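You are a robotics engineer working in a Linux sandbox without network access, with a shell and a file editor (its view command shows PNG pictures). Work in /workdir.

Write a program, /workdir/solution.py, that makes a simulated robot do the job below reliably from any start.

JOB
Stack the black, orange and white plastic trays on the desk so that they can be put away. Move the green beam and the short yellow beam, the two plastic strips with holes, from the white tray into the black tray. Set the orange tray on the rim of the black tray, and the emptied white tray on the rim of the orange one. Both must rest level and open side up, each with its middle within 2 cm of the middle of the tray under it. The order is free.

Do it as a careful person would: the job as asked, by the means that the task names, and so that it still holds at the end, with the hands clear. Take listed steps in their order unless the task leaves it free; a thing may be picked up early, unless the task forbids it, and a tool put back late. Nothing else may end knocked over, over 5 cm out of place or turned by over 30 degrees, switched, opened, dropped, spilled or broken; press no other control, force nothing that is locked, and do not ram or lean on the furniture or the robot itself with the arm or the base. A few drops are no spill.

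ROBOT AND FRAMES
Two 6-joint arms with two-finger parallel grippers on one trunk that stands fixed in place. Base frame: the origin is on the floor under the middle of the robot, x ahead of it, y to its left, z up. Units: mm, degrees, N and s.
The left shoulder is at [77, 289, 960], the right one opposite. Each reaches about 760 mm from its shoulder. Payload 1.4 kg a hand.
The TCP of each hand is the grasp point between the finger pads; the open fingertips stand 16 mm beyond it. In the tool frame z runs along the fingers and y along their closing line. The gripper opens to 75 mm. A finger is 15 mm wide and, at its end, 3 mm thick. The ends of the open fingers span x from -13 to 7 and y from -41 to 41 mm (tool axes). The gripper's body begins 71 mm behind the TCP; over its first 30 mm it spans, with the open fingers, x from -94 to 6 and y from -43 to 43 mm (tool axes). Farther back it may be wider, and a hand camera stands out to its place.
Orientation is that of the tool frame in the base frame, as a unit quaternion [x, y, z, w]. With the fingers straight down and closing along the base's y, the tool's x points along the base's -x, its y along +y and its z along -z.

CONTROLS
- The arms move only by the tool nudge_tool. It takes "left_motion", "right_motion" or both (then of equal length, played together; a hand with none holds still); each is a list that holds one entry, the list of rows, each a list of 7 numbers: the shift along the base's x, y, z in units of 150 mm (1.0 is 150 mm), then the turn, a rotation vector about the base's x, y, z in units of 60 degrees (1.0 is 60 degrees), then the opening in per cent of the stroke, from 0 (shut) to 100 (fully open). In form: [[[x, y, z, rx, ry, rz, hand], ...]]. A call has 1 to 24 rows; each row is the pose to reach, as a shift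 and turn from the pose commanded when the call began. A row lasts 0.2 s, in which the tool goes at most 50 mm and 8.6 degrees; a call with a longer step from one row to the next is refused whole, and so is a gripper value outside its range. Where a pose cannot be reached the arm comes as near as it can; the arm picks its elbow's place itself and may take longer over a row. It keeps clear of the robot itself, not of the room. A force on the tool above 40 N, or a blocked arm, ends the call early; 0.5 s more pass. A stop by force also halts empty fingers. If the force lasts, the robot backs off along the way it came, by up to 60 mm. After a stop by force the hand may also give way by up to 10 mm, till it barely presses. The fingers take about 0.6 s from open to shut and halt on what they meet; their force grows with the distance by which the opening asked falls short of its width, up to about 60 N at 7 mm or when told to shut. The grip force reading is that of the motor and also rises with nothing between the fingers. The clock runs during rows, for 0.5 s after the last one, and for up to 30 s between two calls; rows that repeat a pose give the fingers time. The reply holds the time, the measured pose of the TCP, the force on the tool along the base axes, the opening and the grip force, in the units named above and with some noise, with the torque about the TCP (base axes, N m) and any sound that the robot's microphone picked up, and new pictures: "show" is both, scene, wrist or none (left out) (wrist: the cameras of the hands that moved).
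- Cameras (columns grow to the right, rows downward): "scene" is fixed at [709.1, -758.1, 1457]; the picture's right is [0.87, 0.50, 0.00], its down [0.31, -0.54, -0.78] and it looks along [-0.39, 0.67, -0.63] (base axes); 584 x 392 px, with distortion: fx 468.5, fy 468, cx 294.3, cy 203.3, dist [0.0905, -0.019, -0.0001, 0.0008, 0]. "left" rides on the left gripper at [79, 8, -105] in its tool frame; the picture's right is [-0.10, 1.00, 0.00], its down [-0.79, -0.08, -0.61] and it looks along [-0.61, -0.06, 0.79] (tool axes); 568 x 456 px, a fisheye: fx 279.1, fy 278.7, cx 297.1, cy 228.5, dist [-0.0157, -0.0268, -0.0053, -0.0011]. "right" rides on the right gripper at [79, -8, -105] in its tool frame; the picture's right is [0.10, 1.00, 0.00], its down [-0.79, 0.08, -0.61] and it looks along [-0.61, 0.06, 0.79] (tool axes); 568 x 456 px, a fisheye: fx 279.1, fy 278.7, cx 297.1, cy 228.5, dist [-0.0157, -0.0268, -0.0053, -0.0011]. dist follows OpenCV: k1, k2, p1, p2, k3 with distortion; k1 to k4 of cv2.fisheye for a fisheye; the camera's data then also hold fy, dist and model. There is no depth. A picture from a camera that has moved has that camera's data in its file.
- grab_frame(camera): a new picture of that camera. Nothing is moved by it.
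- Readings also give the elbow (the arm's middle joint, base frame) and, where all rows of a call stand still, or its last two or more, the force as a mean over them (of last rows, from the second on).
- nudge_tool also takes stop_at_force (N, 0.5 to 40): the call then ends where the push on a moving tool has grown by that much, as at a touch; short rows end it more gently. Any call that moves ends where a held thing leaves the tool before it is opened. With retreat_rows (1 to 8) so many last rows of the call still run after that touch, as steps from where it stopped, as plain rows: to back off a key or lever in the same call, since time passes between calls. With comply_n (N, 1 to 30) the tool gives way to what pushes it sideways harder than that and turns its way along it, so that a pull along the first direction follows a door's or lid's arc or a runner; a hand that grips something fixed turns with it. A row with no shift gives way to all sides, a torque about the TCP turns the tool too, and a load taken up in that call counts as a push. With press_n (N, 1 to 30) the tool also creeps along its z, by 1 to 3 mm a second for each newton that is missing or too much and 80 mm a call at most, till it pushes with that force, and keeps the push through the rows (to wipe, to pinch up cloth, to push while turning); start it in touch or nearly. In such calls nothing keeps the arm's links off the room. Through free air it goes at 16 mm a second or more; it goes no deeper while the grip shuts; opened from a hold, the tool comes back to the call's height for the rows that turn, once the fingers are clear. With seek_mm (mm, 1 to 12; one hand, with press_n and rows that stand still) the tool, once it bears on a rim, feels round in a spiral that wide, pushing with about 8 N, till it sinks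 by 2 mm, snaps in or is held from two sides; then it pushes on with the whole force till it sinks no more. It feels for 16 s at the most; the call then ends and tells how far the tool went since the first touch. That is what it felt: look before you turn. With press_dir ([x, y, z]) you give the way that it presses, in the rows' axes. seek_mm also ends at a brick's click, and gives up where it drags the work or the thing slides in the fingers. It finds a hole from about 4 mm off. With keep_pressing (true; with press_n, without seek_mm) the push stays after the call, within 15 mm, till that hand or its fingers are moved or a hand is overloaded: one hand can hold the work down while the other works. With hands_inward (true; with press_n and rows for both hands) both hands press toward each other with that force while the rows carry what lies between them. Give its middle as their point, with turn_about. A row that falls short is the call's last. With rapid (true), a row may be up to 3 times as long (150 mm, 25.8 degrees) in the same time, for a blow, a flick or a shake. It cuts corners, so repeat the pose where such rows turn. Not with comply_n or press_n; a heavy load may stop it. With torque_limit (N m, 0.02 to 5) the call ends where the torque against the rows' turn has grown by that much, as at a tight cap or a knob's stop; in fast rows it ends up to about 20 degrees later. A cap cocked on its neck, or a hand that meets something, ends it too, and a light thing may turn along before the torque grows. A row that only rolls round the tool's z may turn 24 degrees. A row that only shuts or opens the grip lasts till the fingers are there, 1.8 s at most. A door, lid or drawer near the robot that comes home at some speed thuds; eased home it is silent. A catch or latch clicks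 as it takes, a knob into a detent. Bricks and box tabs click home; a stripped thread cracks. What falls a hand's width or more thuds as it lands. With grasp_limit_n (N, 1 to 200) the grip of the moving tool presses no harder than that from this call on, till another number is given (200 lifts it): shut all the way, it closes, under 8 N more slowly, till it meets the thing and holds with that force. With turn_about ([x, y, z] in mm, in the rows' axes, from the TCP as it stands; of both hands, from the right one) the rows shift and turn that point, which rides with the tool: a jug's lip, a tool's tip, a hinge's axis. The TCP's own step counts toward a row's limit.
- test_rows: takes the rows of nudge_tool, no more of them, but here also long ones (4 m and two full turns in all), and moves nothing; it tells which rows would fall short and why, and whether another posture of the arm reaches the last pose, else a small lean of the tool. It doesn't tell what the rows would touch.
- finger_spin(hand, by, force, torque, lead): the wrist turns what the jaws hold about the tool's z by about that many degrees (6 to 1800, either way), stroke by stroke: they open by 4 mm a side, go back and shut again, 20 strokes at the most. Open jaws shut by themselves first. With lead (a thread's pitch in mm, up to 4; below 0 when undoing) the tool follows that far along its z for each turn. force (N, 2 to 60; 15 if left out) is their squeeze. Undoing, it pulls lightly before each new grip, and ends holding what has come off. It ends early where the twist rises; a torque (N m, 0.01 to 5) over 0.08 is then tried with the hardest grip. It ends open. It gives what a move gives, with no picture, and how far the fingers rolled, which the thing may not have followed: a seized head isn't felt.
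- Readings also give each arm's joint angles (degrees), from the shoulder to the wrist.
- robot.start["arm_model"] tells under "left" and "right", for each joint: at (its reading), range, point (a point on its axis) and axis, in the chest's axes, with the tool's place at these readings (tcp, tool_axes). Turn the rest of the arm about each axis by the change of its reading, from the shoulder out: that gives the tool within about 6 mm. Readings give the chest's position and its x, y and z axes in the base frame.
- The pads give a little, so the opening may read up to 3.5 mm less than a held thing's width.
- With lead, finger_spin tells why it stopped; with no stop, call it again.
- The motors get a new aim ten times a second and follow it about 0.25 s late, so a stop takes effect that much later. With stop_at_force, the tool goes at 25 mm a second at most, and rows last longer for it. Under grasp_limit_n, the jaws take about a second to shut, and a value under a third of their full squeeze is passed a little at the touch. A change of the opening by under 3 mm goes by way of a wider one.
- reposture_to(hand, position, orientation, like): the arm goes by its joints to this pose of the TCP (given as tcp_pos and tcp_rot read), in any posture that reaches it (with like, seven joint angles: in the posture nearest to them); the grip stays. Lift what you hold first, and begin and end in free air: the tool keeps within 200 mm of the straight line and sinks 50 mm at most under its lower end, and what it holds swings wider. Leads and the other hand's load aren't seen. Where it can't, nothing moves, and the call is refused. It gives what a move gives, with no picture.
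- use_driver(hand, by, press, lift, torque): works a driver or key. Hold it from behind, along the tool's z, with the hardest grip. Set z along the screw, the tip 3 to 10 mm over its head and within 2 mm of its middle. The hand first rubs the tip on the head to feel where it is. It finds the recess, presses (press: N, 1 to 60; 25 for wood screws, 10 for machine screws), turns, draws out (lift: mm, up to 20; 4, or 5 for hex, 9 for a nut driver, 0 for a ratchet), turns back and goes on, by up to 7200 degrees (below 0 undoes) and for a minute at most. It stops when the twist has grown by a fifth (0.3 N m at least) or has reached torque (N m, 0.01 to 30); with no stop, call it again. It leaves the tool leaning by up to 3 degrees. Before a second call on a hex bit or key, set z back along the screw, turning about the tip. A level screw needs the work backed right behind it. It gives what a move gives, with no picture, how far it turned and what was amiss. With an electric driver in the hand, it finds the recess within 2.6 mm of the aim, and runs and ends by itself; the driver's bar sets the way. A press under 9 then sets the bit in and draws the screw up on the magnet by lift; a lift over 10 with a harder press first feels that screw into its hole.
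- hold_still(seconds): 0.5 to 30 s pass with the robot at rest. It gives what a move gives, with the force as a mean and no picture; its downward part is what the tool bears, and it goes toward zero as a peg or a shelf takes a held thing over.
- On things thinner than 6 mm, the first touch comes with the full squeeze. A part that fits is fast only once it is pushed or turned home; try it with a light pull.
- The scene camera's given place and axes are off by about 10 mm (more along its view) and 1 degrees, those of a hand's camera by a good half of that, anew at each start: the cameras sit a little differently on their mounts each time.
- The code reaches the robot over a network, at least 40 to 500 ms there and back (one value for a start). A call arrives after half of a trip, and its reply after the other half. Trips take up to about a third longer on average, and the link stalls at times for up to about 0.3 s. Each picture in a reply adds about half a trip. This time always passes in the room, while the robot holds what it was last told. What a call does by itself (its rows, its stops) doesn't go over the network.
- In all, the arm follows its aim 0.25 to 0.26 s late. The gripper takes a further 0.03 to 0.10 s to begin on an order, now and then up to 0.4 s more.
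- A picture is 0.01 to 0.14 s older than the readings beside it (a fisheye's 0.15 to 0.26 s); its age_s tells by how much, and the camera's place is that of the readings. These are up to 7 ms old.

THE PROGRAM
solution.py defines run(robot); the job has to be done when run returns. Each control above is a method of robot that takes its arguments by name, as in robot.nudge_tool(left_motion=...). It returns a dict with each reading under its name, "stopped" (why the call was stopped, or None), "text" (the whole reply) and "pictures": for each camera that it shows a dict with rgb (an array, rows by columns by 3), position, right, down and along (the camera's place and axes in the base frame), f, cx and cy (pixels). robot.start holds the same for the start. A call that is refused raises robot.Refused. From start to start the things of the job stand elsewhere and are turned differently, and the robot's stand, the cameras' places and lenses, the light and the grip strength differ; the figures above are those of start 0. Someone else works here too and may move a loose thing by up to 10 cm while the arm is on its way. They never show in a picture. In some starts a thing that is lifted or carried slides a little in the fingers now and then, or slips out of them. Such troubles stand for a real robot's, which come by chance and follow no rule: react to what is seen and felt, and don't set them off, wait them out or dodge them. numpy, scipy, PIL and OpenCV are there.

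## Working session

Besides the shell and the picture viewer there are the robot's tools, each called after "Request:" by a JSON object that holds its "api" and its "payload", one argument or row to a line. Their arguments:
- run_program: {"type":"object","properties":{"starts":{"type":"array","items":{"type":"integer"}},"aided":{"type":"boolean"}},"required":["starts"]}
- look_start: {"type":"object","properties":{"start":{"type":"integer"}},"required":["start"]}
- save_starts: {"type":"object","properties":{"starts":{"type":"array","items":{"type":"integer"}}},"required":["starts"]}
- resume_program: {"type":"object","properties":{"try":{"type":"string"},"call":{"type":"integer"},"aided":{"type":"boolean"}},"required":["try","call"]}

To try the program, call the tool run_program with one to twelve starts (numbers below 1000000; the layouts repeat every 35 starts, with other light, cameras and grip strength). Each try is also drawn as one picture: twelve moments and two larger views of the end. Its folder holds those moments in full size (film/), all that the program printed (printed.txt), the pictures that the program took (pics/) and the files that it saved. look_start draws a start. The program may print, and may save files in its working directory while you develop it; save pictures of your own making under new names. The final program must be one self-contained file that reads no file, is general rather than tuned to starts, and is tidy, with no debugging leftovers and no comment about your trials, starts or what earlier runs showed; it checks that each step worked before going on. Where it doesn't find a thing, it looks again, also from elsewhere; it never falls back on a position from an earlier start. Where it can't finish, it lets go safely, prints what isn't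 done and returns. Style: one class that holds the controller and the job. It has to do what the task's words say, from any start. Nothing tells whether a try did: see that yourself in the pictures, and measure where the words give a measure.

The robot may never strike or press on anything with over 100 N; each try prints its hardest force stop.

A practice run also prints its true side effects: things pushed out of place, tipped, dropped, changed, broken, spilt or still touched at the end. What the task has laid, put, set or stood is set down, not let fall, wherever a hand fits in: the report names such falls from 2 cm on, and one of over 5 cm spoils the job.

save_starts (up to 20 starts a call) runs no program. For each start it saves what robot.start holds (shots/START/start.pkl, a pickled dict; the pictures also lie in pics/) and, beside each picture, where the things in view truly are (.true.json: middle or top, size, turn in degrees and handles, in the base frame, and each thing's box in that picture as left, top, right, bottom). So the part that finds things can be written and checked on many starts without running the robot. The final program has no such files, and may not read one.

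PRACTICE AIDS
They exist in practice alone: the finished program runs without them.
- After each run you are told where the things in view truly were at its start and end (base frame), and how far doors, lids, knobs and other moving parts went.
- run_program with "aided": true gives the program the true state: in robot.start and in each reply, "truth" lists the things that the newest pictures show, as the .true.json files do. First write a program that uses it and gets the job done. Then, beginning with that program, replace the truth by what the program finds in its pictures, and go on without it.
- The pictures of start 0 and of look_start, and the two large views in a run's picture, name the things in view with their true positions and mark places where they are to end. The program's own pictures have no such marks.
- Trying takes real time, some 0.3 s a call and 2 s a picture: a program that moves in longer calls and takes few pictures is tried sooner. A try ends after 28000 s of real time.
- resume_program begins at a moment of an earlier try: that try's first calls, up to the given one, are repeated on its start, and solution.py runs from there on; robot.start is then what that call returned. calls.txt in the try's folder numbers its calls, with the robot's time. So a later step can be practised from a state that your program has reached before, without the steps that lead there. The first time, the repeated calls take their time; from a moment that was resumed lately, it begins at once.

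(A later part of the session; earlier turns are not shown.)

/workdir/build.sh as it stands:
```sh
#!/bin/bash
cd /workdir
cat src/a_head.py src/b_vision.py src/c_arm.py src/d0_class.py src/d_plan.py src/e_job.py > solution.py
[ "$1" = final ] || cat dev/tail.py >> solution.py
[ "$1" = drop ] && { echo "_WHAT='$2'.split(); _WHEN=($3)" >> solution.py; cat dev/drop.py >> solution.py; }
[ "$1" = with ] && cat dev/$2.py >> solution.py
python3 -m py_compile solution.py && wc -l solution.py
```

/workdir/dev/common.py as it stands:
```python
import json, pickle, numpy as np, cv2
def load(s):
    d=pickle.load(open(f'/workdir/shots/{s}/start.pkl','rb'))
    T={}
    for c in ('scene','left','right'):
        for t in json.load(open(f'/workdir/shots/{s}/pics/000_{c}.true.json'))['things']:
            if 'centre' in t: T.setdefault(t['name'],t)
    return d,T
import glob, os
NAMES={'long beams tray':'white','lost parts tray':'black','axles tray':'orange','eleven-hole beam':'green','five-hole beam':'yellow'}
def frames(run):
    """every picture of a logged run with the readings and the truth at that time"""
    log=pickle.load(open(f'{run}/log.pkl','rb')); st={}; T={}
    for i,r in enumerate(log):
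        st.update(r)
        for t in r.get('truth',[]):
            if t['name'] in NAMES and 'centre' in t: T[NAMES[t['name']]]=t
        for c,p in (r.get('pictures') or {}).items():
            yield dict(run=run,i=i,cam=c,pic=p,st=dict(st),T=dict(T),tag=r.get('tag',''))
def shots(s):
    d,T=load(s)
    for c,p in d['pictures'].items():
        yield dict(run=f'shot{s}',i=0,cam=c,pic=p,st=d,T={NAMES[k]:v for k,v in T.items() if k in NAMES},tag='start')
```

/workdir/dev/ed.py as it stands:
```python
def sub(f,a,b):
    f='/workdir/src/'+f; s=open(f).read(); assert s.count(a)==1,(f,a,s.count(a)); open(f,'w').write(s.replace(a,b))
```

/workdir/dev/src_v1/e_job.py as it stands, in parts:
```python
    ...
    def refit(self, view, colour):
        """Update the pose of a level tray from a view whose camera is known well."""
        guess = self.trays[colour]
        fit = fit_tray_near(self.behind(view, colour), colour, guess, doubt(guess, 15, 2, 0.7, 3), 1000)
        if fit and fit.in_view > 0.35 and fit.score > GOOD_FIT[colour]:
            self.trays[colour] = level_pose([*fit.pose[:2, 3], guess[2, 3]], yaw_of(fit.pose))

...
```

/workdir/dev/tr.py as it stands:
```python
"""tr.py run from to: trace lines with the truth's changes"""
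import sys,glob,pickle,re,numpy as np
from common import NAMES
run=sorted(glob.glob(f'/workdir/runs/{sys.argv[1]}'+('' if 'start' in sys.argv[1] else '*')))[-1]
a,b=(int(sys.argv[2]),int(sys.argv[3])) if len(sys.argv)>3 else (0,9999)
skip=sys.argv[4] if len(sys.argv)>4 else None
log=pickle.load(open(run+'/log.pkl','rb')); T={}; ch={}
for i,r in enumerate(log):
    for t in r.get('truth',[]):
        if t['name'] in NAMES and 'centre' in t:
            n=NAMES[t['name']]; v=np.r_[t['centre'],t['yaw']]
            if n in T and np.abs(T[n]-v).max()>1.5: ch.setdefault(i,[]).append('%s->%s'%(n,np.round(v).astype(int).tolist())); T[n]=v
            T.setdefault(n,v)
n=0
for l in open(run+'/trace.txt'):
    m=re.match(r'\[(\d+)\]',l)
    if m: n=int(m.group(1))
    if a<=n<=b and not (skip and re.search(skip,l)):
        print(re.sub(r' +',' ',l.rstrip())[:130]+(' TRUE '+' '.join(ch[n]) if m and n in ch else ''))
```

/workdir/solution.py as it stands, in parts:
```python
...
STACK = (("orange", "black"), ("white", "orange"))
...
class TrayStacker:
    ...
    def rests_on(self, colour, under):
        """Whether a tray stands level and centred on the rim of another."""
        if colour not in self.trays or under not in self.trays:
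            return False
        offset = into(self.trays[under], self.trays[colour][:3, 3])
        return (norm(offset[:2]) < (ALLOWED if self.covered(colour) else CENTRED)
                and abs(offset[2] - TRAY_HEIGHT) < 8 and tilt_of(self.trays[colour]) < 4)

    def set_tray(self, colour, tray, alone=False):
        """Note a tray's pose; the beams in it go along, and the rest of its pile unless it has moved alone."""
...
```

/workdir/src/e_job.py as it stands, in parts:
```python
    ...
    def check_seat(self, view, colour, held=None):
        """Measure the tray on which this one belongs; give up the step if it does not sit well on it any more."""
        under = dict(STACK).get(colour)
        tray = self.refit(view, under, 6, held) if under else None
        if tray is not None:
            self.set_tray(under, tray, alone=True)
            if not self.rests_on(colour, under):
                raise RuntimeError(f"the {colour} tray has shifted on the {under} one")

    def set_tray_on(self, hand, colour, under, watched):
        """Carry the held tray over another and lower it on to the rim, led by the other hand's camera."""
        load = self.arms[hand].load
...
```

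Request:
{"api": "run_program", "payload": {
  "starts": [9,14,26],
  "aided": true
}}

```text
start 9: the program ran to its end; ended at 563 s after 223 calls; force stops 0; side effects: none; picture: runs/028_start9/film.png
truly, at the start (base frame, mm): eleven-hole beam middle [550.0, -280.0, 749.0], turned -90.0 degrees; lost parts tray top [505.0, -30.0, 743.0], turned -85.0 degrees; five-hole beam middle [505.0, -280.0, 749.0], turned -90.0 degrees; axles tray middle [501.0, 277.0, 760.0], turned -90.0 degrees; lost parts tray middle [505.0, -30.0, 760.0], turned -85.0 degrees; long beams tray middle [530.0, -280.0, 760.0], turned -90.0 degrees; main keyboard first control key middle [437.0, -569.0, 757.0], slid to -0.0 (shut 0.0, open 4.0); main keyboard first system key middle [443.0, -592.0, 757.0], slid to -0.0 (shut 0.0, open 4.0); main keyboard first shift key middle [458.0, -573.0, 757.0], slid to -0.0 (shut 0.0, open 4.0); main keyboard first alt key middle [450.0, -615.0, 757.0], slid to -0.0 (shut 0.0, open 4.0); main keyboard letter z key middle [466.0, -603.0, 757.0], slid to -0.0 (shut 0.0, open 4.0); main keyboard caps lock key middle [475.0, -563.0, 757.0], slid to -0.0 (shut 0.0, open 4.0); main keyboard letter x key middle [471.0, -621.0, 757.0], slid to -0.0 (shut 0.0, open 4.0); main keyboard letter a key middle [482.0, -589.0, 757.0], slid to -0.0 (shut 0.0, open 4.0); main keyboard tab key middle [492.0, -556.0, 757.0], slid to -0.0 (shut 0.0, open 4.0); main keyboard letter s key middle [487.0, -607.0, 757.0], slid to -0.0 (shut 0.0, open 4.0)
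truly, at the end (base frame, mm): eleven-hole beam middle [489.0, -46.0, 749.0], turned 105.0 degrees; five-hole beam middle [528.0, -63.0, 749.0], turned 125.0 degrees; axles tray middle [502.0, -31.0, 800.0], turned -22.0 degrees; lost parts tray middle [504.0, -31.0, 760.0], turned -85.0 degrees; long beams tray middle [504.0, -34.0, 840.0], turned -98.0 degrees; main keyboard first control key middle [437.0, -569.0, 757.0], slid to -0.0 (shut 0.0, open 4.0); main keyboard first shift key middle [458.0, -573.0, 757.0], slid to -0.0 (shut 0.0, open 4.0); main keyboard caps lock key middle [475.0, -563.0, 757.0], slid to -0.0 (shut 0.0, open 4.0); red ball middle [570.0, -468.0, 766.0], turned -90.0 degrees; main keyboard tab key middle [492.0, -556.0, 757.0], slid to -0.0 (shut 0.0, open 4.0); main keyboard grave key middle [509.0, -546.0, 757.0], slid to -0.0 (shut 0.0, open 4.0); main keyboard first system key middle [443.0, -592.0, 757.0], slid to -0.0 (shut 0.0, open 4.0); main keyboard escape key middle [535.0, -539.0, 757.0], slid to -0.0 (shut 0.0, open 4.0); main keyboard letter a key middle [482.0, -589.0, 757.0], slid to -0.0 (shut 0.0, open 4.0); main keyboard digit one key middle [514.0, -564.0, 757.0], slid to -0.0 (shut 0.0, open 4.0); main keyboard letter q key middle [499.0, -579.0, 757.0], slid to -0.0 (shut 0.0, open 4.0)
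truly, parts that move: main keyboard first control key slides from 0 (shut) to 4 (open) mm: -0 at the start, -0 to -0 on the way, -0 at the end; main keyboard first system key slides from 0 (shut) to 4 (open) mm: -0 at the start, -0 to -0 on the way, -0 at the end; main keyboard first shift key slides from 0 (shut) to 4 (open) mm: -0 at the start, -0 to -0 on the way, -0 at the end; main keyboard first alt key slides from 0 (shut) to 4 (open) mm: -0 at the start, -0 to -0 on the way, -0 at the end; main keyboard letter z key slides from 0 (shut) to 4 (open) mm: -0 at the start, -0 to -0 on the way, -0 at the end; main keyboard caps lock key slides from 0 (shut) to 4 (open) mm: -0 at the start, -0 to -0 on the way, -0 at the end; main keyboard letter x key slides from 0 (shut) to 4 (open) mm: -0 at the start, -0 to -0 on the way, -0 at the end; main keyboard letter a key slides from 0 (shut) to 4 (open) mm: -0 at the start, -0 to -0 on the way, -0 at the end
the orange tray has slipped out of the fingers [58]
the white tray has slipped out of the fingers [107]
the black tray is not where it was [155]
the black tray is not where it was [163]
done [223]

start 14: the program ran to its end; ended at 336 s after 123 calls; force stops 0; side effects: none; picture: runs/028_start14/film.png
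truly, at the start (base frame, mm): eleven-hole beam middle [550.0, -180.0, 749.0], turned -90.0 degrees; lost parts tray top [505.0, 59.0, 743.0], turned -102.0 degrees; five-hole beam middle [505.0, -180.0, 749.0], turned -90.0 degrees; axles tray middle [473.0, 331.0, 760.0], turned -90.0 degrees; lost parts tray middle [505.0, 59.0, 760.0], turned -102.0 degrees; long beams tray middle [530.0, -180.0, 760.0], turned -90.0 degrees; main keyboard first control key middle [437.0, -469.0, 757.0], slid to -0.0 (shut 0.0, open 4.0); main keyboard first system key middle [443.0, -492.0, 757.0], slid to -0.0 (shut 0.0, open 4.0); main keyboard first alt key middle [450.0, -515.0, 757.0], slid to -0.0 (shut 0.0, open 4.0); main keyboard first shift key middle [458.0, -473.0, 757.0], slid to -0.0 (shut 0.0, open 4.0); main keyboard letter z key middle [466.0, -503.0, 757.0], slid to -0.0 (shut 0.0, open 4.0); main keyboard letter x key middle [471.0, -521.0, 757.0], slid to -0.0 (shut 0.0, open 4.0); main keyboard caps lock key middle [475.0, -463.0, 757.0], slid to -0.0 (shut 0.0, open 4.0); main keyboard letter c key middle [477.0, -540.0, 757.0], slid to -0.0 (shut 0.0, open 4.0); main keyboard letter a key middle [482.0, -489.0, 757.0], slid to -0.0 (shut 0.0, open 4.0); main keyboard letter s key middle [487.0, -507.0, 757.0], slid to -0.0 (shut 0.0, open 4.0)
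truly, at the end (base frame, mm): eleven-hole beam middle [517.0, 20.0, 749.0], turned -104.0 degrees; lost parts tray top [505.0, 59.0, 743.0], turned -102.0 degrees; five-hole beam middle [476.0, 18.0, 749.0], turned -103.0 degrees; axles tray middle [509.0, 57.0, 800.0], turned -12.0 degrees; lost parts tray middle [505.0, 59.0, 760.0], turned -102.0 degrees; long beams tray middle [512.0, 55.0, 840.0], turned -102.0 degrees; main keyboard first control key middle [437.0, -469.0, 757.0], slid to -0.0 (shut 0.0, open 4.0); main keyboard first shift key middle [458.0, -473.0, 757.0], slid to -0.0 (shut 0.0, open 4.0); main keyboard first system key middle [443.0, -492.0, 757.0], slid to -0.0 (shut 0.0, open 4.0); main keyboard caps lock key middle [475.0, -463.0, 757.0], slid to -0.0 (shut 0.0, open 4.0); main keyboard tab key middle [492.0, -456.0, 757.0], slid to -0.0 (shut 0.0, open 4.0); main keyboard first alt key middle [450.0, -515.0, 757.0], slid to -0.0 (shut 0.0, open 4.0); main keyboard letter z key middle [466.0, -503.0, 757.0], slid to -0.0 (shut 0.0, open 4.0); main keyboard grave key middle [509.0, -446.0, 757.0], slid to -0.0 (shut 0.0, open 4.0); main keyboard letter a key middle [482.0, -489.0, 757.0], slid to -0.0 (shut 0.0, open 4.0); main keyboard letter q key middle [499.0, -479.0, 757.0], slid to -0.0 (shut 0.0, open 4.0)
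truly, parts that move: main keyboard first control key slides from 0 (shut) to 4 (open) mm: -0 at the start, -0 to -0 on the way, -0 at the end; main keyboard first system key slides from 0 (shut) to 4 (open) mm: -0 at the start, -0 to -0 on the way, -0 at the end; main keyboard first alt key slides from 0 (shut) to 4 (open) mm: -0 at the start, -0 to -0 on the way, -0 at the end; main keyboard first shift key slides from 0 (shut) to 4 (open) mm: -0 at the start, -0 to -0 on the way, -0 at the end; main keyboard letter z key slides from 0 (shut) to 4 (open) mm: -0 at the start, -0 to -0 on the way, -0 at the end; main keyboard letter x key slides from 0 (shut) to 4 (open) mm: -0 at the start, -0 to -0 on the way, -0 at the end; main keyboard caps lock key slides from 0 (shut) to 4 (open) mm: -0 at the start, -0 to -0 on the way, -0 at the end; main keyboard letter c key slides from 0 (shut) to 4 (open) mm: -0 at the start, -0 to -0 on the way, -0 at the end
the green beam has slipped out of the fingers [14]
the orange tray has slipped out of the fingers [49]
the white tray has slipped out of the fingers [93]
done [123]

start 26: the program ran to its end; ended at 319 s after 113 calls; force stops 0; side effects: none; picture: runs/028_start26/film.png
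truly, at the start (base frame, mm): eleven-hole beam middle [550.0, -180.0, 749.0], turned -90.0 degrees; lost parts tray top [587.0, 75.0, 743.0], turned 49.0 degrees; five-hole beam middle [505.0, -180.0, 749.0], turned -90.0 degrees; axles tray middle [593.0, 298.0, 760.0], turned -90.0 degrees; lost parts tray middle [587.0, 75.0, 760.0], turned 49.0 degrees; long beams tray middle [530.0, -180.0, 760.0], turned -90.0 degrees; main keyboard first control key middle [437.0, -469.0, 757.0], slid to -0.0 (shut 0.0, open 4.0); main keyboard first system key middle [443.0, -492.0, 757.0], slid to -0.0 (shut 0.0, open 4.0); main keyboard first shift key middle [458.0, -473.0, 757.0], slid to -0.0 (shut 0.0, open 4.0); main keyboard first alt key middle [450.0, -515.0, 757.0], slid to -0.0 (shut 0.0, open 4.0); main keyboard letter z key middle [466.0, -503.0, 757.0], slid to -0.0 (shut 0.0, open 4.0); main keyboard caps lock key middle [475.0, -463.0, 757.0], slid to -0.0 (shut 0.0, open 4.0); main keyboard letter x key middle [471.0, -521.0, 757.0], slid to -0.0 (shut 0.0, open 4.0); main keyboard letter a key middle [482.0, -489.0, 757.0], slid to -0.0 (shut 0.0, open 4.0); main keyboard tab key middle [492.0, -456.0, 757.0], slid to -0.0 (shut 0.0, open 4.0); main keyboard letter s key middle [487.0, -507.0, 757.0], slid to -0.0 (shut 0.0, open 4.0)
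truly, at the end (base frame, mm): eleven-hole beam middle [547.0, 34.0, 749.0], turned 153.0 degrees; lost parts tray top [587.0, 75.0, 743.0], turned 49.0 degrees; five-hole beam middle [569.0, 77.0, 749.0], turned -140.0 degrees; axles tray middle [589.0, 75.0, 800.0], turned -44.0 degrees; lost parts tray middle [587.0, 75.0, 760.0], turned 49.0 degrees; long beams tray middle [588.0, 79.0, 840.0], turned -114.0 degrees; main keyboard first control key middle [437.0, -469.0, 757.0], slid to -0.0 (shut 0.0, open 4.0); main keyboard first shift key middle [458.0, -473.0, 757.0], slid to -0.0 (shut 0.0, open 4.0); main keyboard first system key middle [443.0, -492.0, 757.0], slid to -0.0 (shut 0.0, open 4.0); main keyboard caps lock key middle [475.0, -463.0, 757.0], slid to -0.0 (shut 0.0, open 4.0); main keyboard first alt key middle [450.0, -515.0, 757.0], slid to -0.0 (shut 0.0, open 4.0); main keyboard letter z key middle [466.0, -503.0, 757.0], slid to -0.0 (shut 0.0, open 4.0); main keyboard letter a key middle [482.0, -489.0, 757.0], slid to -0.0 (shut 0.0, open 4.0); main keyboard letter q key middle [499.0, -479.0, 757.0], slid to -0.0 (shut 0.0, open 4.0); main keyboard letter x key middle [471.0, -521.0, 757.0], slid to -0.0 (shut 0.0, open 4.0); main keyboard letter s key middle [487.0, -507.0, 757.0], slid to -0.0 (shut 0.0, open 4.0)
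truly, parts that move: main keyboard first control key slides from 0 (shut) to 4 (open) mm: -0 at the start, -0 to -0 on the way, -0 at the end; main keyboard first system key slides from 0 (shut) to 4 (open) mm: -0 at the start, -0 to -0 on the way, -0 at the end; main keyboard first shift key slides from 0 (shut) to 4 (open) mm: -0 at the start, -0 to -0 on the way, -0 at the end; main keyboard first alt key slides from 0 (shut) to 4 (open) mm: -0 at the start, -0 to -0 on the way, -0 at the end; main keyboard letter z key slides from 0 (shut) to 4 (open) mm: -0 at the start, -0 to -0 on the way, -0 at the end; main keyboard caps lock key slides from 0 (shut) to 4 (open) mm: -0 at the start, -0 to -0 on the way, -0 at the end; main keyboard letter x key slides from 0 (shut) to 4 (open) mm: -0 at the start, -0 to -0 on the way, -0 at the end; main keyboard letter a key slides from 0 (shut) to 4 (open) mm: -0 at the start, -0 to -0 on the way, -0 at the end
the green beam has slipped out of the fingers [13]
the orange tray has slipped out of the fingers [47]
the white tray has slipped out of the fingers [84]
done [113]
```

```bash
cd /workdir/dev; python3 tr.py 028_start9 105 172 'ball|viewpoint|miss|^ *set |fit white 0.[0-3]|t=.*[0-9]$' | cut -c1-135 | head -120
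```

```text
 FORCED DROP white 7 17
PRINT the white tray has slipped out of the fingers
[113] look right
 fit orange 0.20 0.59 [502.9 -19.2 789.2 33.3] tilt 1.9
 fit orange 0.36 0.56 [485.8 -8.1 774.9 22.9] tilt 1.3
 register orange False [502.8 -31.5 780. 34.5] twist [-2.8 0.4 -0.6] shift [ 1. -1.2 0.1]
 fit black 0.24 0.30 [476. -23.4 750.1 93.9] tilt 2.8
 fit black 0.31 0.20 [466.9 -1.4 741.2 96.7] tilt 0.2
 register black False [503.1 -29.4 740. 93.2] twist [-2.8 0.4 -0.6] shift [ 1. -1.2 0.1]
 fit white 0.55 0.94 [ 507.3 -181.2 742.9 85.5] tilt 2.6
 fit white 0.43 0.74 [ 499.5 -114.4 782.7 95.1] tilt 1.5
 fit white 0.73 0.90 [ 497.4 -180.1 781.9 85. ] tilt 17.5
 fit white 0.80 0.90 [ 498.6 -176.6 777.4 85.6] tilt 21.0
 plan left white orange [59. 63.7 31. ] [180. 46. 0.] 578.74
 plan right white orange [-1. 63.8 31. ] [0. 3.7 0. ] 0.17
[115] look right
 fit white 0.78 0.93 [ 498.2 -175.3 777.4 85.8] tilt 21.2
 register white True [ 498.2 -175.3 777.4 85.8] twist [-2.8 0.4 -0.6] shift [ 1. -1.2 0.1]
 fit orange 0.17 0.71 [497.4 -13.2 780.3 33.4] tilt 0.1
 fit orange 0.32 0.71 [489.4 -16.1 780.1 22.6] tilt 0.2
 plan right white orange [-0.3 63.8 31. ] [0. 4.1 0. ] 0.16
[118] look left
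 fit orange 0.31 1.00 [497.9 -16. 769.6 32.7] tilt 2.2
 fit orange 0.66 1.00 [495.3 6.4 779.9 19.5] tilt 0.4
 register orange True [494. 5.7 780. 19.5] twist [ 3. 1.5 -1. ] shift [ 1.9 6.6 -4.9]
 fit black 0.38 0.14 [501.9 -28. 740. 92.8] tilt 0.0
 fit black 0.38 0.15 [501.1 -28. 740. 92.4] tilt 0.0
[119] look right
 fit white 0.76 0.90 [ 500.4 -169.4 775.5 86.2] tilt 23.2
 register white True [ 500.4 -169.4 775.5 86.2] twist [-2.8 0.4 -0.6] shift [ 1. -1.2 0.1]
[121] look right
 fit white 0.67 0.85 [ 502.1 -166.6 775.2 86.6] tilt 23.3
 fit white 0.67 0.85 [ 502.1 -166.6 775.2 86.6] tilt 23.3
 register white True [ 502.1 -166.6 775.2 86.6] twist [-2.8 0.4 -0.6] shift [ 1. -1.2 0.1]
[126] look left
 fit white 0.68 0.87 [487.6 12. 852. 114.2] tilt 2.3
 fit orange 0.58 0.50 [494.2 5.7 779.7 19.7] tilt 0.2
 fit orange 0.58 0.50 [494.2 5.7 779.6 19.7] tilt 0.2
[128] look left
 fit white 0.67 0.87 [490.6 8.5 827.3 118.1] tilt 0.6
 fit white 0.67 0.87 [490.7 8.6 827.4 118. ] tilt 0.6
 fit orange 0.52 0.35 [494.3 5.9 779.8 19.6] tilt 0.2
 fit orange 0.52 0.35 [494.3 6. 779.9 19.6] tilt 0.2
[130] look left
 fit white 0.69 0.87 [493.8 7.1 818.7 117.6] tilt 0.2
 fit orange 0.51 0.32 [494.4 6. 779.8 19.5] tilt 0.2
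 fit orange 0.51 0.32 [494.4 6.1 779.9 19.5] tilt 0.3
[136] look left
 fit white 0.73 1.00 [493.8 7.7 819. 117.3] tilt 0.3
 fit orange 0.52 0.32 [494.4 6. 779.8 19.6] tilt 0.3
 fit orange 0.52 0.32 [494.4 6.2 779.9 19.5] tilt 0.3
 fit black 0.33 0.14 [502.1 -28. 740. 92.8] tilt 0.0
 fit black 0.37 0.18 [516.7 5.3 740. 97.4] tilt 0.0
 plan left white None [56.5 63.7 31. ] [180. 46. 0.] 304.78
 plan right white None [-0.5 63.8 31. ] [ 0. 19.5 0. ] 5.63
[138] look right
 fit white 0.74 1.00 [489.5 7. 816.7 121.2] tilt 2.6
 register white True [497. 3.9 820. 119.6] twist [-0.3 -1.2 -0.1] shift [0. 0. 2.1]
 plan right white None [-93.8 12.3 31. ] [-90. 29.8 0. ] 6.20
[140] look right
 fit white 0.72 0.95 [497.8 2.9 820.3 119.8] tilt 0.9
 register white True [497. 3.9 820. 119.8] twist [ 0.5 -1.3 -0.5] shift [-1.6 2. 3.3]
[142] look right
 fit white 0.65 0.86 [496.5 4.5 819.9 119.8] tilt 0.1
 fit white 0.65 0.86 [496.3 5. 819.8 119.8] tilt 0.2
 register white True [497. 3.9 820. 119.8] twist [ 0.5 -1.2 -0.4] shift [-1.1 1.4 3.4]
 plan left orange black [-93.8 6.7 31. ] [-90. 15.2 0. ] 0.95
 plan right orange black [-93.8 0.7 31. ] [-90. -0. 0.] 0.53
[151] look right
 fit orange 0.72 1.00 [495.3 0.1 784.7 21.8] tilt 0.6
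 register orange True [498.1 -0.6 780. 21.9] twist [ 0.6 -1.8 -0.5] shift [ 0. 0. -1.8]
 fit white 0.60 0.52 [ 530.9 -279.6 739.6 91.3] tilt 0.2
 fit white 0.60 0.52 [ 531. -279.6 739.5 91.3] tilt 0.2
 plan right orange black [-93.8 0.6 31. ] [-90. -0. 0.] 0.53
[155] look left
 fit black 0.42 0.21 [502.9 -31.5 740.4 93.9] tilt 0.1
 fit black 0.41 0.25 [506.6 -28.2 743.3 96.3] tilt 0.8
 register black False [508.6 -35.3 740. 95.6] twist [ 3. 1.5 -1. ] shift [ 1.9 6.6 -4.9]
PRINT the black tray is not where it was
 plan left orange black [-93.8 6.9 31. ] [-90. 15.5 0. ] 0.97
 plan right orange black [-93.8 0.8 31. ] [-90. -0. 0.] 0.53
[159] look right
 fit orange 0.70 1.00 [497.9 -0.7 779.8 21.9] tilt 0.2
 register orange True [498.3 -0.9 780. 21.9] twist [ 0.7 -1.9 -0.6] shift [ 0. 0. -1.7]
 fit white 0.59 0.51 [ 531.3 -279.7 739.8 91.5] tilt 0.1
 fit white 0.59 0.51 [ 531.3 -279.7 739.8 91.5] tilt 0.1
 plan right orange black [-93.8 0. 31. ] [-90. 1.4 0. ] 0.54
[163] look left
 fit black 0.44 0.21 [499.7 -34.5 740.5 92.7] tilt 0.5
 fit black 0.44 0.21 [500. -34.5 740.5 92.3] tilt 0.4
 register black False [508.8 -35.6 740. 95.6] twist [ 3. 1.5 -1. ] shift [ 1.9 6.6 -4.9]
PRINT the black tray is not where it was
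 plan left orange None [-8.4 63.8 31. ] [ 0. 21.4 0. ] 5.40
 plan right orange None [-59. 63.8 31. ] [ 0. 46. 0.] 126.58
[167] look left
 fit orange 0.67 1.00 [494.8 -8.1 779.1 20.2] tilt 3.8
 register orange True [497.3 -2.8 780. 20.9] twist [-0.8 1.3 -0.4] shift [ 0. 0. -2.1]
 fit white 0.63 1.00 [ 526.3 -283.8 738.5 91.1] tilt 0.6
 fit white 0.63 1.00 [ 526. -281.2 738.8 90.6] tilt 0.2
 plan left orange None [-6.8 63.8 31. ] [ 0. 16.4 0. ] 5.02
[169] look left
 fit orange 0.70 0.89 [496.6 -1.2 778.8 21. ] tilt 0.4
 register orange True [497.3 -2.8 780. 21. ] twist [-0.8 0.8 -0.3] shift [ 0.3 -1.8 -0.9]
[171] look left
 fit orange 0.63 0.84 [496.9 -3.2 779.6 20.8] tilt 0.3
 register orange True [497.3 -2.8 780. 20.9] twist [-1.1 0.8 -0.3] shift [ 0.7 -1.7 -0.1]
```

```bash
cd /workdir/dev; cat > e6.py <<'E'
from ed import sub
sub('e_job.py','''        under = dict(STACK).get(colour)
        tray = self.refit(view, under, 6, held) if under else None
        if tray is not None:
            self.set_tray(under, tray, alone=True)
            if not self.rests_on(colour, under):
                raise RuntimeError(f"the {colour} tray has shifted on the {under} one")
''','''        under = dict(STACK).get(colour)
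        if under is None:
            return
        tray = self.refit(view, under, 6, held)
        if tray is not None:
            self.set_tray(under, tray, alone=True)
        if not self.rests_on(colour, under):
            raise RuntimeError(f"the {colour} tray has shifted on the {under} one")
''')
E
python3 e6.py; cd ..; ./build.sh final && python3 dev/lint.py; grep -n -i -E "note\(|debug|trial|start [0-9]|open\(|pickle|truth" solution.py; grep -n "#" solution.py | cut -c1-150; md5sum solution.py
```

```text
1467 solution.py
attrs never read []
no docstring ['name_of', 'pose', 'level_pose', 'yaw_of', 'tilt_of', 'norm', 'unit', 'raised', 'on_desk', 'run', '__init__', 'poses_of', 'nearest_trays', 'read', 'set_opening', 'missing']
875:        trials = [(level_seeds(spots), level)]
877:            trials.append((level_seeds(tray[:3, 3] + grid(*[np.arange(-72, 73, 12)] * 2, [TRAY_HEIGHT])), level))
878:            trials.append((leaning_seeds(tray), doubt(None, 15, 20, 10, 10)))
879:        fits = [fit_tray(view, colour, seeds[seen_from_above(view, seeds)], None, doubts) for seeds, doubts in trials]
13:DESK = 740.0                                  # height of the desk top
14:TRAY_HALF = np.array([95.0, 65.0])            # a tray's pose is that of the middle of its underside
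16:ROUNDING = 1.0                                # of a tray's edges
19:STROKE = 75.0                                 # the gripper's widest opening
21:TRAY_GRIP_HEIGHT = 31.0                       # of the TCP over a held tray's underside
23:WALL_GRIP, BEAM_GRIP = (1.0, 6.0), (5.5, 10.5)   # openings between which the fingers hold a thing
24:TRAY_CLEARANCE, BEAM_CLEARANCE = 28.0, 16.0   # of a carried thing over the rims
25:CENTRED, ALLOWED = 11.0, 19.0                 # offsets of stacked trays: wanted, and borne once a third is on top
26:PILED = 110.0                                 # trays whose middles are nearer than this lie one on the other
27:LEANING = 7.5                                 # a tray tilted by more than this leans on something
28:LOW_EYE, HOVER_EYE = 100.0, 135.0             # a hand camera's height over a thing: least useful, and wanted
30:DESK_AREA = np.array([[330.0, 780.0], [-430.0, 580.0]])   # x and y within which things are sought
33:# Pixels by which blur and shade shift the outer rim, the foot and the far and near inner rim in a picture.
35:ARM_GAP = 100.0                               # kept between the arms
36:OUT_OF_REACH = 80.0                           # the strain of a pose that an arm cannot take
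51:# ---------------------------------------------------------------- geometry
149:# ---------------------------------------------------------------- pictures
403:# ---------------------------------------------------------------- arms and room to move
551:        self.last_seen = {}                   # where the things that have been lost were last
552:        self.homes = {}                       # where the trays that have been lifted stood on the desk
563:    # ------------------------------------------------------------ what is known
631:    # ------------------------------------------------------------ moving
706:            if not arm.load and self.tool(hand)[2, 3] > self.top():    # in free air: a stop has changed the command
761:    # ------------------------------------------------------------ looking
911:            if width < 6:                     # a wall hides its near side
973:    # ------------------------------------------------------------ planning
1098:    # ------------------------------------------------------------ finding things
1117:        if self.beams.keys() != BEAM_LENGTH.keys():      # a beam may lie hidden at the foot of a wall
1167:    # ------------------------------------------------------------ handling
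1271:    # ------------------------------------------------------------ the beams
1320:    # ------------------------------------------------------------ the trays
1374:            if rests:                         # the rim's height tells the distance better than the picture does
1416:    # ------------------------------------------------------------ the job
82f64768f7f903e8221fa2930687394c  solution.py
```

```bash
cd /workdir; sed -i 's/\btrials\b/hunts/g' src/d0_class.py; ./build.sh final && python3 dev/lint.py && sed -n 868,892p solution.py; md5sum solution.py
```

```text
1467 solution.py
attrs never read []
no docstring ['name_of', 'pose', 'level_pose', 'yaw_of', 'tilt_of', 'norm', 'unit', 'raised', 'on_desk', 'run', '__init__', 'poses_of', 'nearest_trays', 'read', 'set_opening', 'missing']
    def search_tray(self, view, colour):
        """Look for a tray all over the desk and, if it has been lost, also on and against the others."""
        spots = grid(np.arange(*DESK_AREA[0], 12), np.arange(*DESK_AREA[1], 12), [DESK])
        around = project(view, spots[:, None] + grid([-60, 0, 60], [-60, 0, 60], [20]))
        spots = spots[sample(view.colours[colour] & (view.hidden == 0), around).sum(1) > 1.5]
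        tilt, slide = (2.5, 8) if view.hand else (0.7, 30)
        level = doubt(None, 15, 6, tilt, 10, slide=slide * view.camera[:3, 2])
        hunts = [(level_seeds(spots), level)]
        for tray in self.trays.values() if colour in self.last_seen else ():
            hunts.append((level_seeds(tray[:3, 3] + grid(*[np.arange(-72, 73, 12)] * 2, [TRAY_HEIGHT])), level))
            hunts.append((leaning_seeds(tray), doubt(None, 15, 20, 10, 10)))
        fits = [fit_tray(view, colour, seeds[seen_from_above(view, seeds)], None, doubts) for seeds, doubts in hunts]
        fits = [fit for fit in fits if fit and fit.score > GOOD_FIT[colour] and fit.in_view > 0.45
                and seen_from_above(view, fit.pose) and on_desk(fit.pose[:3, 3])]
        if fits:
            tray = max(fits, key=lambda fit: fit.score - 0.04 * (tilt_of(fit.pose) > LEANING)).pose
            former = self.last_seen.get(colour, tray)
            if tilt_of(tray) < LEANING or colour not in self.last_seen:
                height = self.seat_height(colour, tray[:3, 3]) if colour in self.last_seen else DESK
                tray = level_pose(at_height(view, tray[:3, 3] - view.camera[:3, 3], height), yaw_near(tray, former))
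            self.trays[colour] = self.last_seen.get(colour, tray)
            self.note_shift(view, colour, tray)

    def find_beam(self, view, colour):
        """Find a beam that lies in a tray or on the desk; returns whether it was found."""
2d50a7c2b696c994bb3228c470cfd155  solution.py
```

Request:
{"api": "run_program", "payload": {
  "starts": [71,75,76,80,86,87,88,91,94,96,98,99]
}}

```text
start 71: the program ran to its end; ended at 201 s after 89 calls; force stops 0; side effects: none; picture: runs/029_start71/film.png
truly, at the start (base frame, mm): eleven-hole beam middle [550.0, -230.0, 749.0], turned -90.0 degrees; lost parts tray top [531.0, 82.0, 743.0], turned 168.0 degrees; five-hole beam middle [505.0, -230.0, 749.0], turned -90.0 degrees; axles tray middle [574.0, 322.0, 760.0], turned -90.0 degrees; lost parts tray middle [531.0, 82.0, 760.0], turned 168.0 degrees; long beams tray middle [530.0, -230.0, 760.0], turned -90.0 degrees; main keyboard first control key middle [437.0, -519.0, 757.0], slid to -0.0 (shut 0.0, open 4.0); main keyboard first system key middle [443.0, -542.0, 757.0], slid to -0.0 (shut 0.0, open 4.0); main keyboard first shift key middle [458.0, -523.0, 757.0], slid to -0.0 (shut 0.0, open 4.0); main keyboard first alt key middle [450.0, -565.0, 757.0], slid to -0.0 (shut 0.0, open 4.0); main keyboard caps lock key middle [475.0, -513.0, 757.0], slid to -0.0 (shut 0.0, open 4.0); main keyboard letter z key middle [466.0, -553.0, 757.0], slid to -0.0 (shut 0.0, open 4.0); main keyboard tab key middle [492.0, -506.0, 757.0], slid to -0.0 (shut 0.0, open 4.0); main keyboard letter a key middle [482.0, -539.0, 757.0], slid to -0.0 (shut 0.0, open 4.0); main keyboard letter x key middle [471.0, -571.0, 757.0], slid to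 -0.0 (shut 0.0, open 4.0); main keyboard letter q key middle [499.0, -529.0, 757.0], slid to -0.0 (shut 0.0, open 4.0)
truly, at the end (base frame, mm): lost parts tray top [531.0, 82.0, 743.0], turned 168.0 degrees; axles tray middle [533.0, 80.0, 800.0], turned -102.0 degrees; lost parts tray middle [531.0, 82.0, 760.0], turned 168.0 degrees; long beams tray middle [535.0, 77.0, 840.0], turned -9.0 degrees; main keyboard first control key middle [437.0, -519.0, 757.0], slid to -0.0 (shut 0.0, open 4.0); main keyboard first shift key middle [458.0, -523.0, 757.0], slid to -0.0 (shut 0.0, open 4.0); main keyboard caps lock key middle [475.0, -513.0, 757.0], slid to -0.0 (shut 0.0, open 4.0); main keyboard first system key middle [443.0, -542.0, 757.0], slid to -0.0 (shut 0.0, open 4.0); main keyboard tab key middle [492.0, -506.0, 757.0], slid to -0.0 (shut 0.0, open 4.0); main keyboard grave key middle [509.0, -496.0, 757.0], slid to -0.0 (shut 0.0, open 4.0); red ball middle [570.0, -418.0, 766.0], turned -90.0 degrees; main keyboard letter a key middle [482.0, -539.0, 757.0], slid to -0.0 (shut 0.0, open 4.0); main keyboard letter z key middle [466.0, -553.0, 757.0], slid to -0.0 (shut 0.0, open 4.0); main keyboard letter q key middle [499.0, -529.0, 757.0], slid to -0.0 (shut 0.0, open 4.0); main keyboard digit one key middle [514.0, -514.0, 757.0], slid to -0.0 (shut 0.0, open 4.0); main keyboard first alt key middle [450.0, -565.0, 757.0], slid to -0.0 (shut 0.0, open 4.0)
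truly, parts that move: main keyboard first control key slides from 0 (shut) to 4 (open) mm: -0 at the start, -0 to -0 on the way, -0 at the end; main keyboard first system key slides from 0 (shut) to 4 (open) mm: -0 at the start, -0 to -0 on the way, -0 at the end; main keyboard first shift key slides from 0 (shut) to 4 (open) mm: -0 at the start, -0 to -0 on the way, -0 at the end; main keyboard first alt key slides from 0 (shut) to 4 (open) mm: -0 at the start, -0 to -0 on the way, -0 at the end; main keyboard caps lock key slides from 0 (shut) to 4 (open) mm: -0 at the start, -0 to -0 on the way, -0 at the end; main keyboard letter z key slides from 0 (shut) to 4 (open) mm: -0 at the start, -0 to -0 on the way, -0 at the end; main keyboard tab key slides from 0 (shut) to 4 (open) mm: -0 at the start, -0 to -0 on the way, -0 at the end; main keyboard letter a key slides from 0 (shut) to 4 (open) mm: -0 at the start, -0 to -0 on the way, -0 at the end
done

start 75: the program ran to its end; ended at 197 s after 90 calls; force stops 0; side effects: none; picture: runs/029_start75/film.png
truly, at the start (base frame, mm): eleven-hole beam middle [500.0, -180.0, 749.0], turned -90.0 degrees; lost parts tray top [455.0, 66.0, 743.0], turned -176.0 degrees; five-hole beam middle [455.0, -180.0, 749.0], turned -90.0 degrees; axles tray middle [405.0, 277.0, 760.0], turned -90.0 degrees; lost parts tray middle [455.0, 66.0, 760.0], turned -176.0 degrees; long beams tray middle [480.0, -180.0, 760.0], turned -90.0 degrees; main keyboard first control key middle [387.0, -469.0, 757.0], slid to -0.0 (shut 0.0, open 4.0); main keyboard first system key middle [393.0, -492.0, 757.0], slid to -0.0 (shut 0.0, open 4.0); main keyboard first shift key middle [408.0, -473.0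, 757.0], slid to -0.0 (shut 0.0, open 4.0); main keyboard first alt key middle [400.0, -515.0, 757.0], slid to -0.0 (shut 0.0, open 4.0); main keyboard caps lock key middle [425.0, -463.0, 757.0], slid to -0.0 (shut 0.0, open 4.0); main keyboard letter z key middle [416.0, -503.0, 757.0], slid to -0.0 (shut 0.0, open 4.0); main keyboard letter a key middle [432.0, -489.0, 757.0], slid to -0.0 (shut 0.0, open 4.0); main keyboard letter x key middle [421.0, -521.0, 757.0], slid to -0.0 (shut 0.0, open 4.0); main keyboard tab key middle [442.0, -456.0, 757.0], slid to -0.0 (shut 0.0, open 4.0); main keyboard letter s key middle [437.0, -507.0, 757.0], slid to -0.0 (shut 0.0, open 4.0)
truly, at the end (base frame, mm): eleven-hole beam middle [421.0, 63.0, 749.0], turned -129.0 degrees; axles tray middle [452.0, 67.0, 800.0], turned -86.0 degrees; lost parts tray middle [452.0, 68.0, 760.0], turned -176.0 degrees; long beams tray middle [451.0, 68.0, 840.0], turned -34.0 degrees; main keyboard first control key middle [387.0, -469.0, 757.0], slid to -0.0 (shut 0.0, open 4.0); main keyboard first shift key middle [408.0, -473.0, 757.0], slid to -0.0 (shut 0.0, open 4.0); main keyboard caps lock key middle [425.0, -463.0, 757.0], slid to -0.0 (shut 0.0, open 4.0); main keyboard tab key middle [442.0, -456.0, 757.0], slid to -0.0 (shut 0.0, open 4.0); main keyboard first system key middle [393.0, -492.0, 757.0], slid to -0.0 (shut 0.0, open 4.0); main keyboard grave key middle [459.0, -446.0, 757.0], slid to -0.0 (shut 0.0, open 4.0); main keyboard letter a key middle [432.0, -489.0, 757.0], slid to -0.0 (shut 0.0, open 4.0); main keyboard letter q key middle [449.0, -479.0, 757.0], slid to -0.0 (shut 0.0, open 4.0); main keyboard letter z key middle [416.0, -503.0, 757.0],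 slid to -0.0 (shut 0.0, open 4.0); main keyboard digit one key middle [464.0, -464.0, 757.0], slid to -0.0 (shut 0.0, open 4.0); main keyboard first alt key middle [400.0, -515.0, 757.0], slid to -0.0 (shut 0.0, open 4.0); red ball middle [520.0, -368.0, 766.0], turned -90.0 degrees
truly, parts that move: main keyboard first control key slides from 0 (shut) to 4 (open) mm: -0 at the start, -0 to -0 on the way, -0 at the end; main keyboard first system key slides from 0 (shut) to 4 (open) mm: -0 at the start, -0 to -0 on the way, -0 at the end; main keyboard first shift key slides from 0 (shut) to 4 (open) mm: -0 at the start, -0 to -0 on the way, -0 at the end; main keyboard first alt key slides from 0 (shut) to 4 (open) mm: -0 at the start, -0 to -0 on the way, -0 at the end; main keyboard caps lock key slides from 0 (shut) to 4 (open) mm: -0 at the start, -0 to -0 on the way, -0 at the end; main keyboard letter z key slides from 0 (shut) to 4 (open) mm: -0 at the start, -0 to -0 on the way, -0 at the end; main keyboard letter a key slides from 0 (shut) to 4 (open) mm: -0 at the start, -0 to -0 on the way, -0 at the end; main keyboard letter x key slides from 0 (shut) to 4 (open) mm: -0 at the start, -0 to -0 on the way, -0 at the end
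done

start 76: the program ran to its end; ended at 196 s after 83 calls; force stops 0; side effects: none; picture: runs/029_start76/film.png
truly, at the start (base frame, mm): eleven-hole beam middle [550.0, -230.0, 749.0], turned -90.0 degrees; lost parts tray top [576.0, 15.0, 743.0], turned 167.0 degrees; five-hole beam middle [505.0, -230.0, 749.0], turned -90.0 degrees; axles tray middle [594.0, 226.0, 760.0], turned -90.0 degrees; lost parts tray middle [576.0, 15.0, 760.0], turned 167.0 degrees; long beams tray middle [530.0, -230.0, 760.0], turned -90.0 degrees; main keyboard first control key middle [437.0, -519.0, 757.0], slid to -0.0 (shut 0.0, open 4.0); main keyboard first system key middle [443.0, -542.0, 757.0], slid to -0.0 (shut 0.0, open 4.0); main keyboard first shift key middle [458.0, -523.0, 757.0], slid to -0.0 (shut 0.0, open 4.0); main keyboard first alt key middle [450.0, -565.0, 757.0], slid to -0.0 (shut 0.0, open 4.0); main keyboard caps lock key middle [475.0, -513.0, 757.0], slid to -0.0 (shut 0.0, open 4.0); main keyboard letter z key middle [466.0, -553.0, 757.0], slid to -0.0 (shut 0.0, open 4.0); main keyboard letter a key middle [482.0, -539.0, 757.0], slid to -0.0 (shut 0.0, open 4.0); main keyboard tab key middle [492.0, -506.0, 757.0], slid to -0.0 (shut 0.0, open 4.0); main keyboard letter x key middle [471.0, -571.0, 757.0], slid to -0.0 (shut 0.0, open 4.0); main keyboard letter s key middle [487.0, -557.0, 757.0], slid to -0.0 (shut 0.0, open 4.0)
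truly, at the end (base frame, mm): eleven-hole beam middle [540.0, 27.0, 749.0], turned -144.0 degrees; axles tray middle [572.0, 20.0, 800.0], turned -86.0 degrees; lost parts tray middle [574.0, 19.0, 760.0], turned 167.0 degrees; long beams tray middle [574.0, 19.0, 840.0], turned -3.0 degrees; main keyboard first control key middle [437.0, -519.0, 757.0], slid to -0.0 (shut 0.0, open 4.0); main keyboard first shift key middle [458.0, -523.0, 757.0], slid to -0.0 (shut 0.0, open 4.0); main keyboard caps lock key middle [475.0, -513.0, 757.0], slid to -0.0 (shut 0.0, open 4.0); main keyboard tab key middle [492.0, -506.0, 757.0], slid to -0.0 (shut 0.0, open 4.0); main keyboard first system key middle [443.0, -542.0, 757.0], slid to -0.0 (shut 0.0, open 4.0); main keyboard grave key middle [509.0, -496.0, 757.0], slid to -0.0 (shut 0.0, open 4.0); red ball middle [570.0, -418.0, 766.0], turned -90.0 degrees; main keyboard letter a key middle [482.0, -539.0, 757.0], slid to -0.0 (shut 0.0, open 4.0); main keyboard escape key middle [535.0, -489.0, 757.0], slid to -0.0 (shut 0.0, open 4.0); main keyboard letter q key middle [499.0, -529.0, 757.0], slid to -0.0 (shut 0.0, open 4.0); main keyboard letter z key middle [466.0, -553.0, 757.0], slid to -0.0 (shut 0.0, open 4.0); main keyboard digit one key middle [514.0, -514.0, 757.0], slid to -0.0 (shut 0.0, open 4.0)
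truly, parts that move: main keyboard first control key slides from 0 (shut) to 4 (open) mm: -0 at the start, -0 to -0 on the way, -0 at the end; main keyboard first system key slides from 0 (shut) to 4 (open) mm: -0 at the start, -0 to -0 on the way, -0 at the end; main keyboard first shift key slides from 0 (shut) to 4 (open) mm: -0 at the start, -0 to -0 on the way, -0 at the end; main keyboard first alt key slides from 0 (shut) to 4 (open) mm: -0 at the start, -0 to -0 on the way, -0 at the end; main keyboard caps lock key slides from 0 (shut) to 4 (open) mm: -0 at the start, -0 to -0 on the way, -0 at the end; main keyboard letter z key slides from 0 (shut) to 4 (open) mm: -0 at the start, -0 to -0 on the way, -0 at the end; main keyboard letter a key slides from 0 (shut) to 4 (open) mm: -0 at the start, -0 to -0 on the way, -0 at the end; main keyboard tab key slides from 0 (shut) to 4 (open) mm: -0 at the start, -0 to -0 on the way, -0 at the end
done

start 80: the program ran to its end; ended at 190 s after 81 calls; force stops 0; side effects: none; picture: runs/029_start80/film.png
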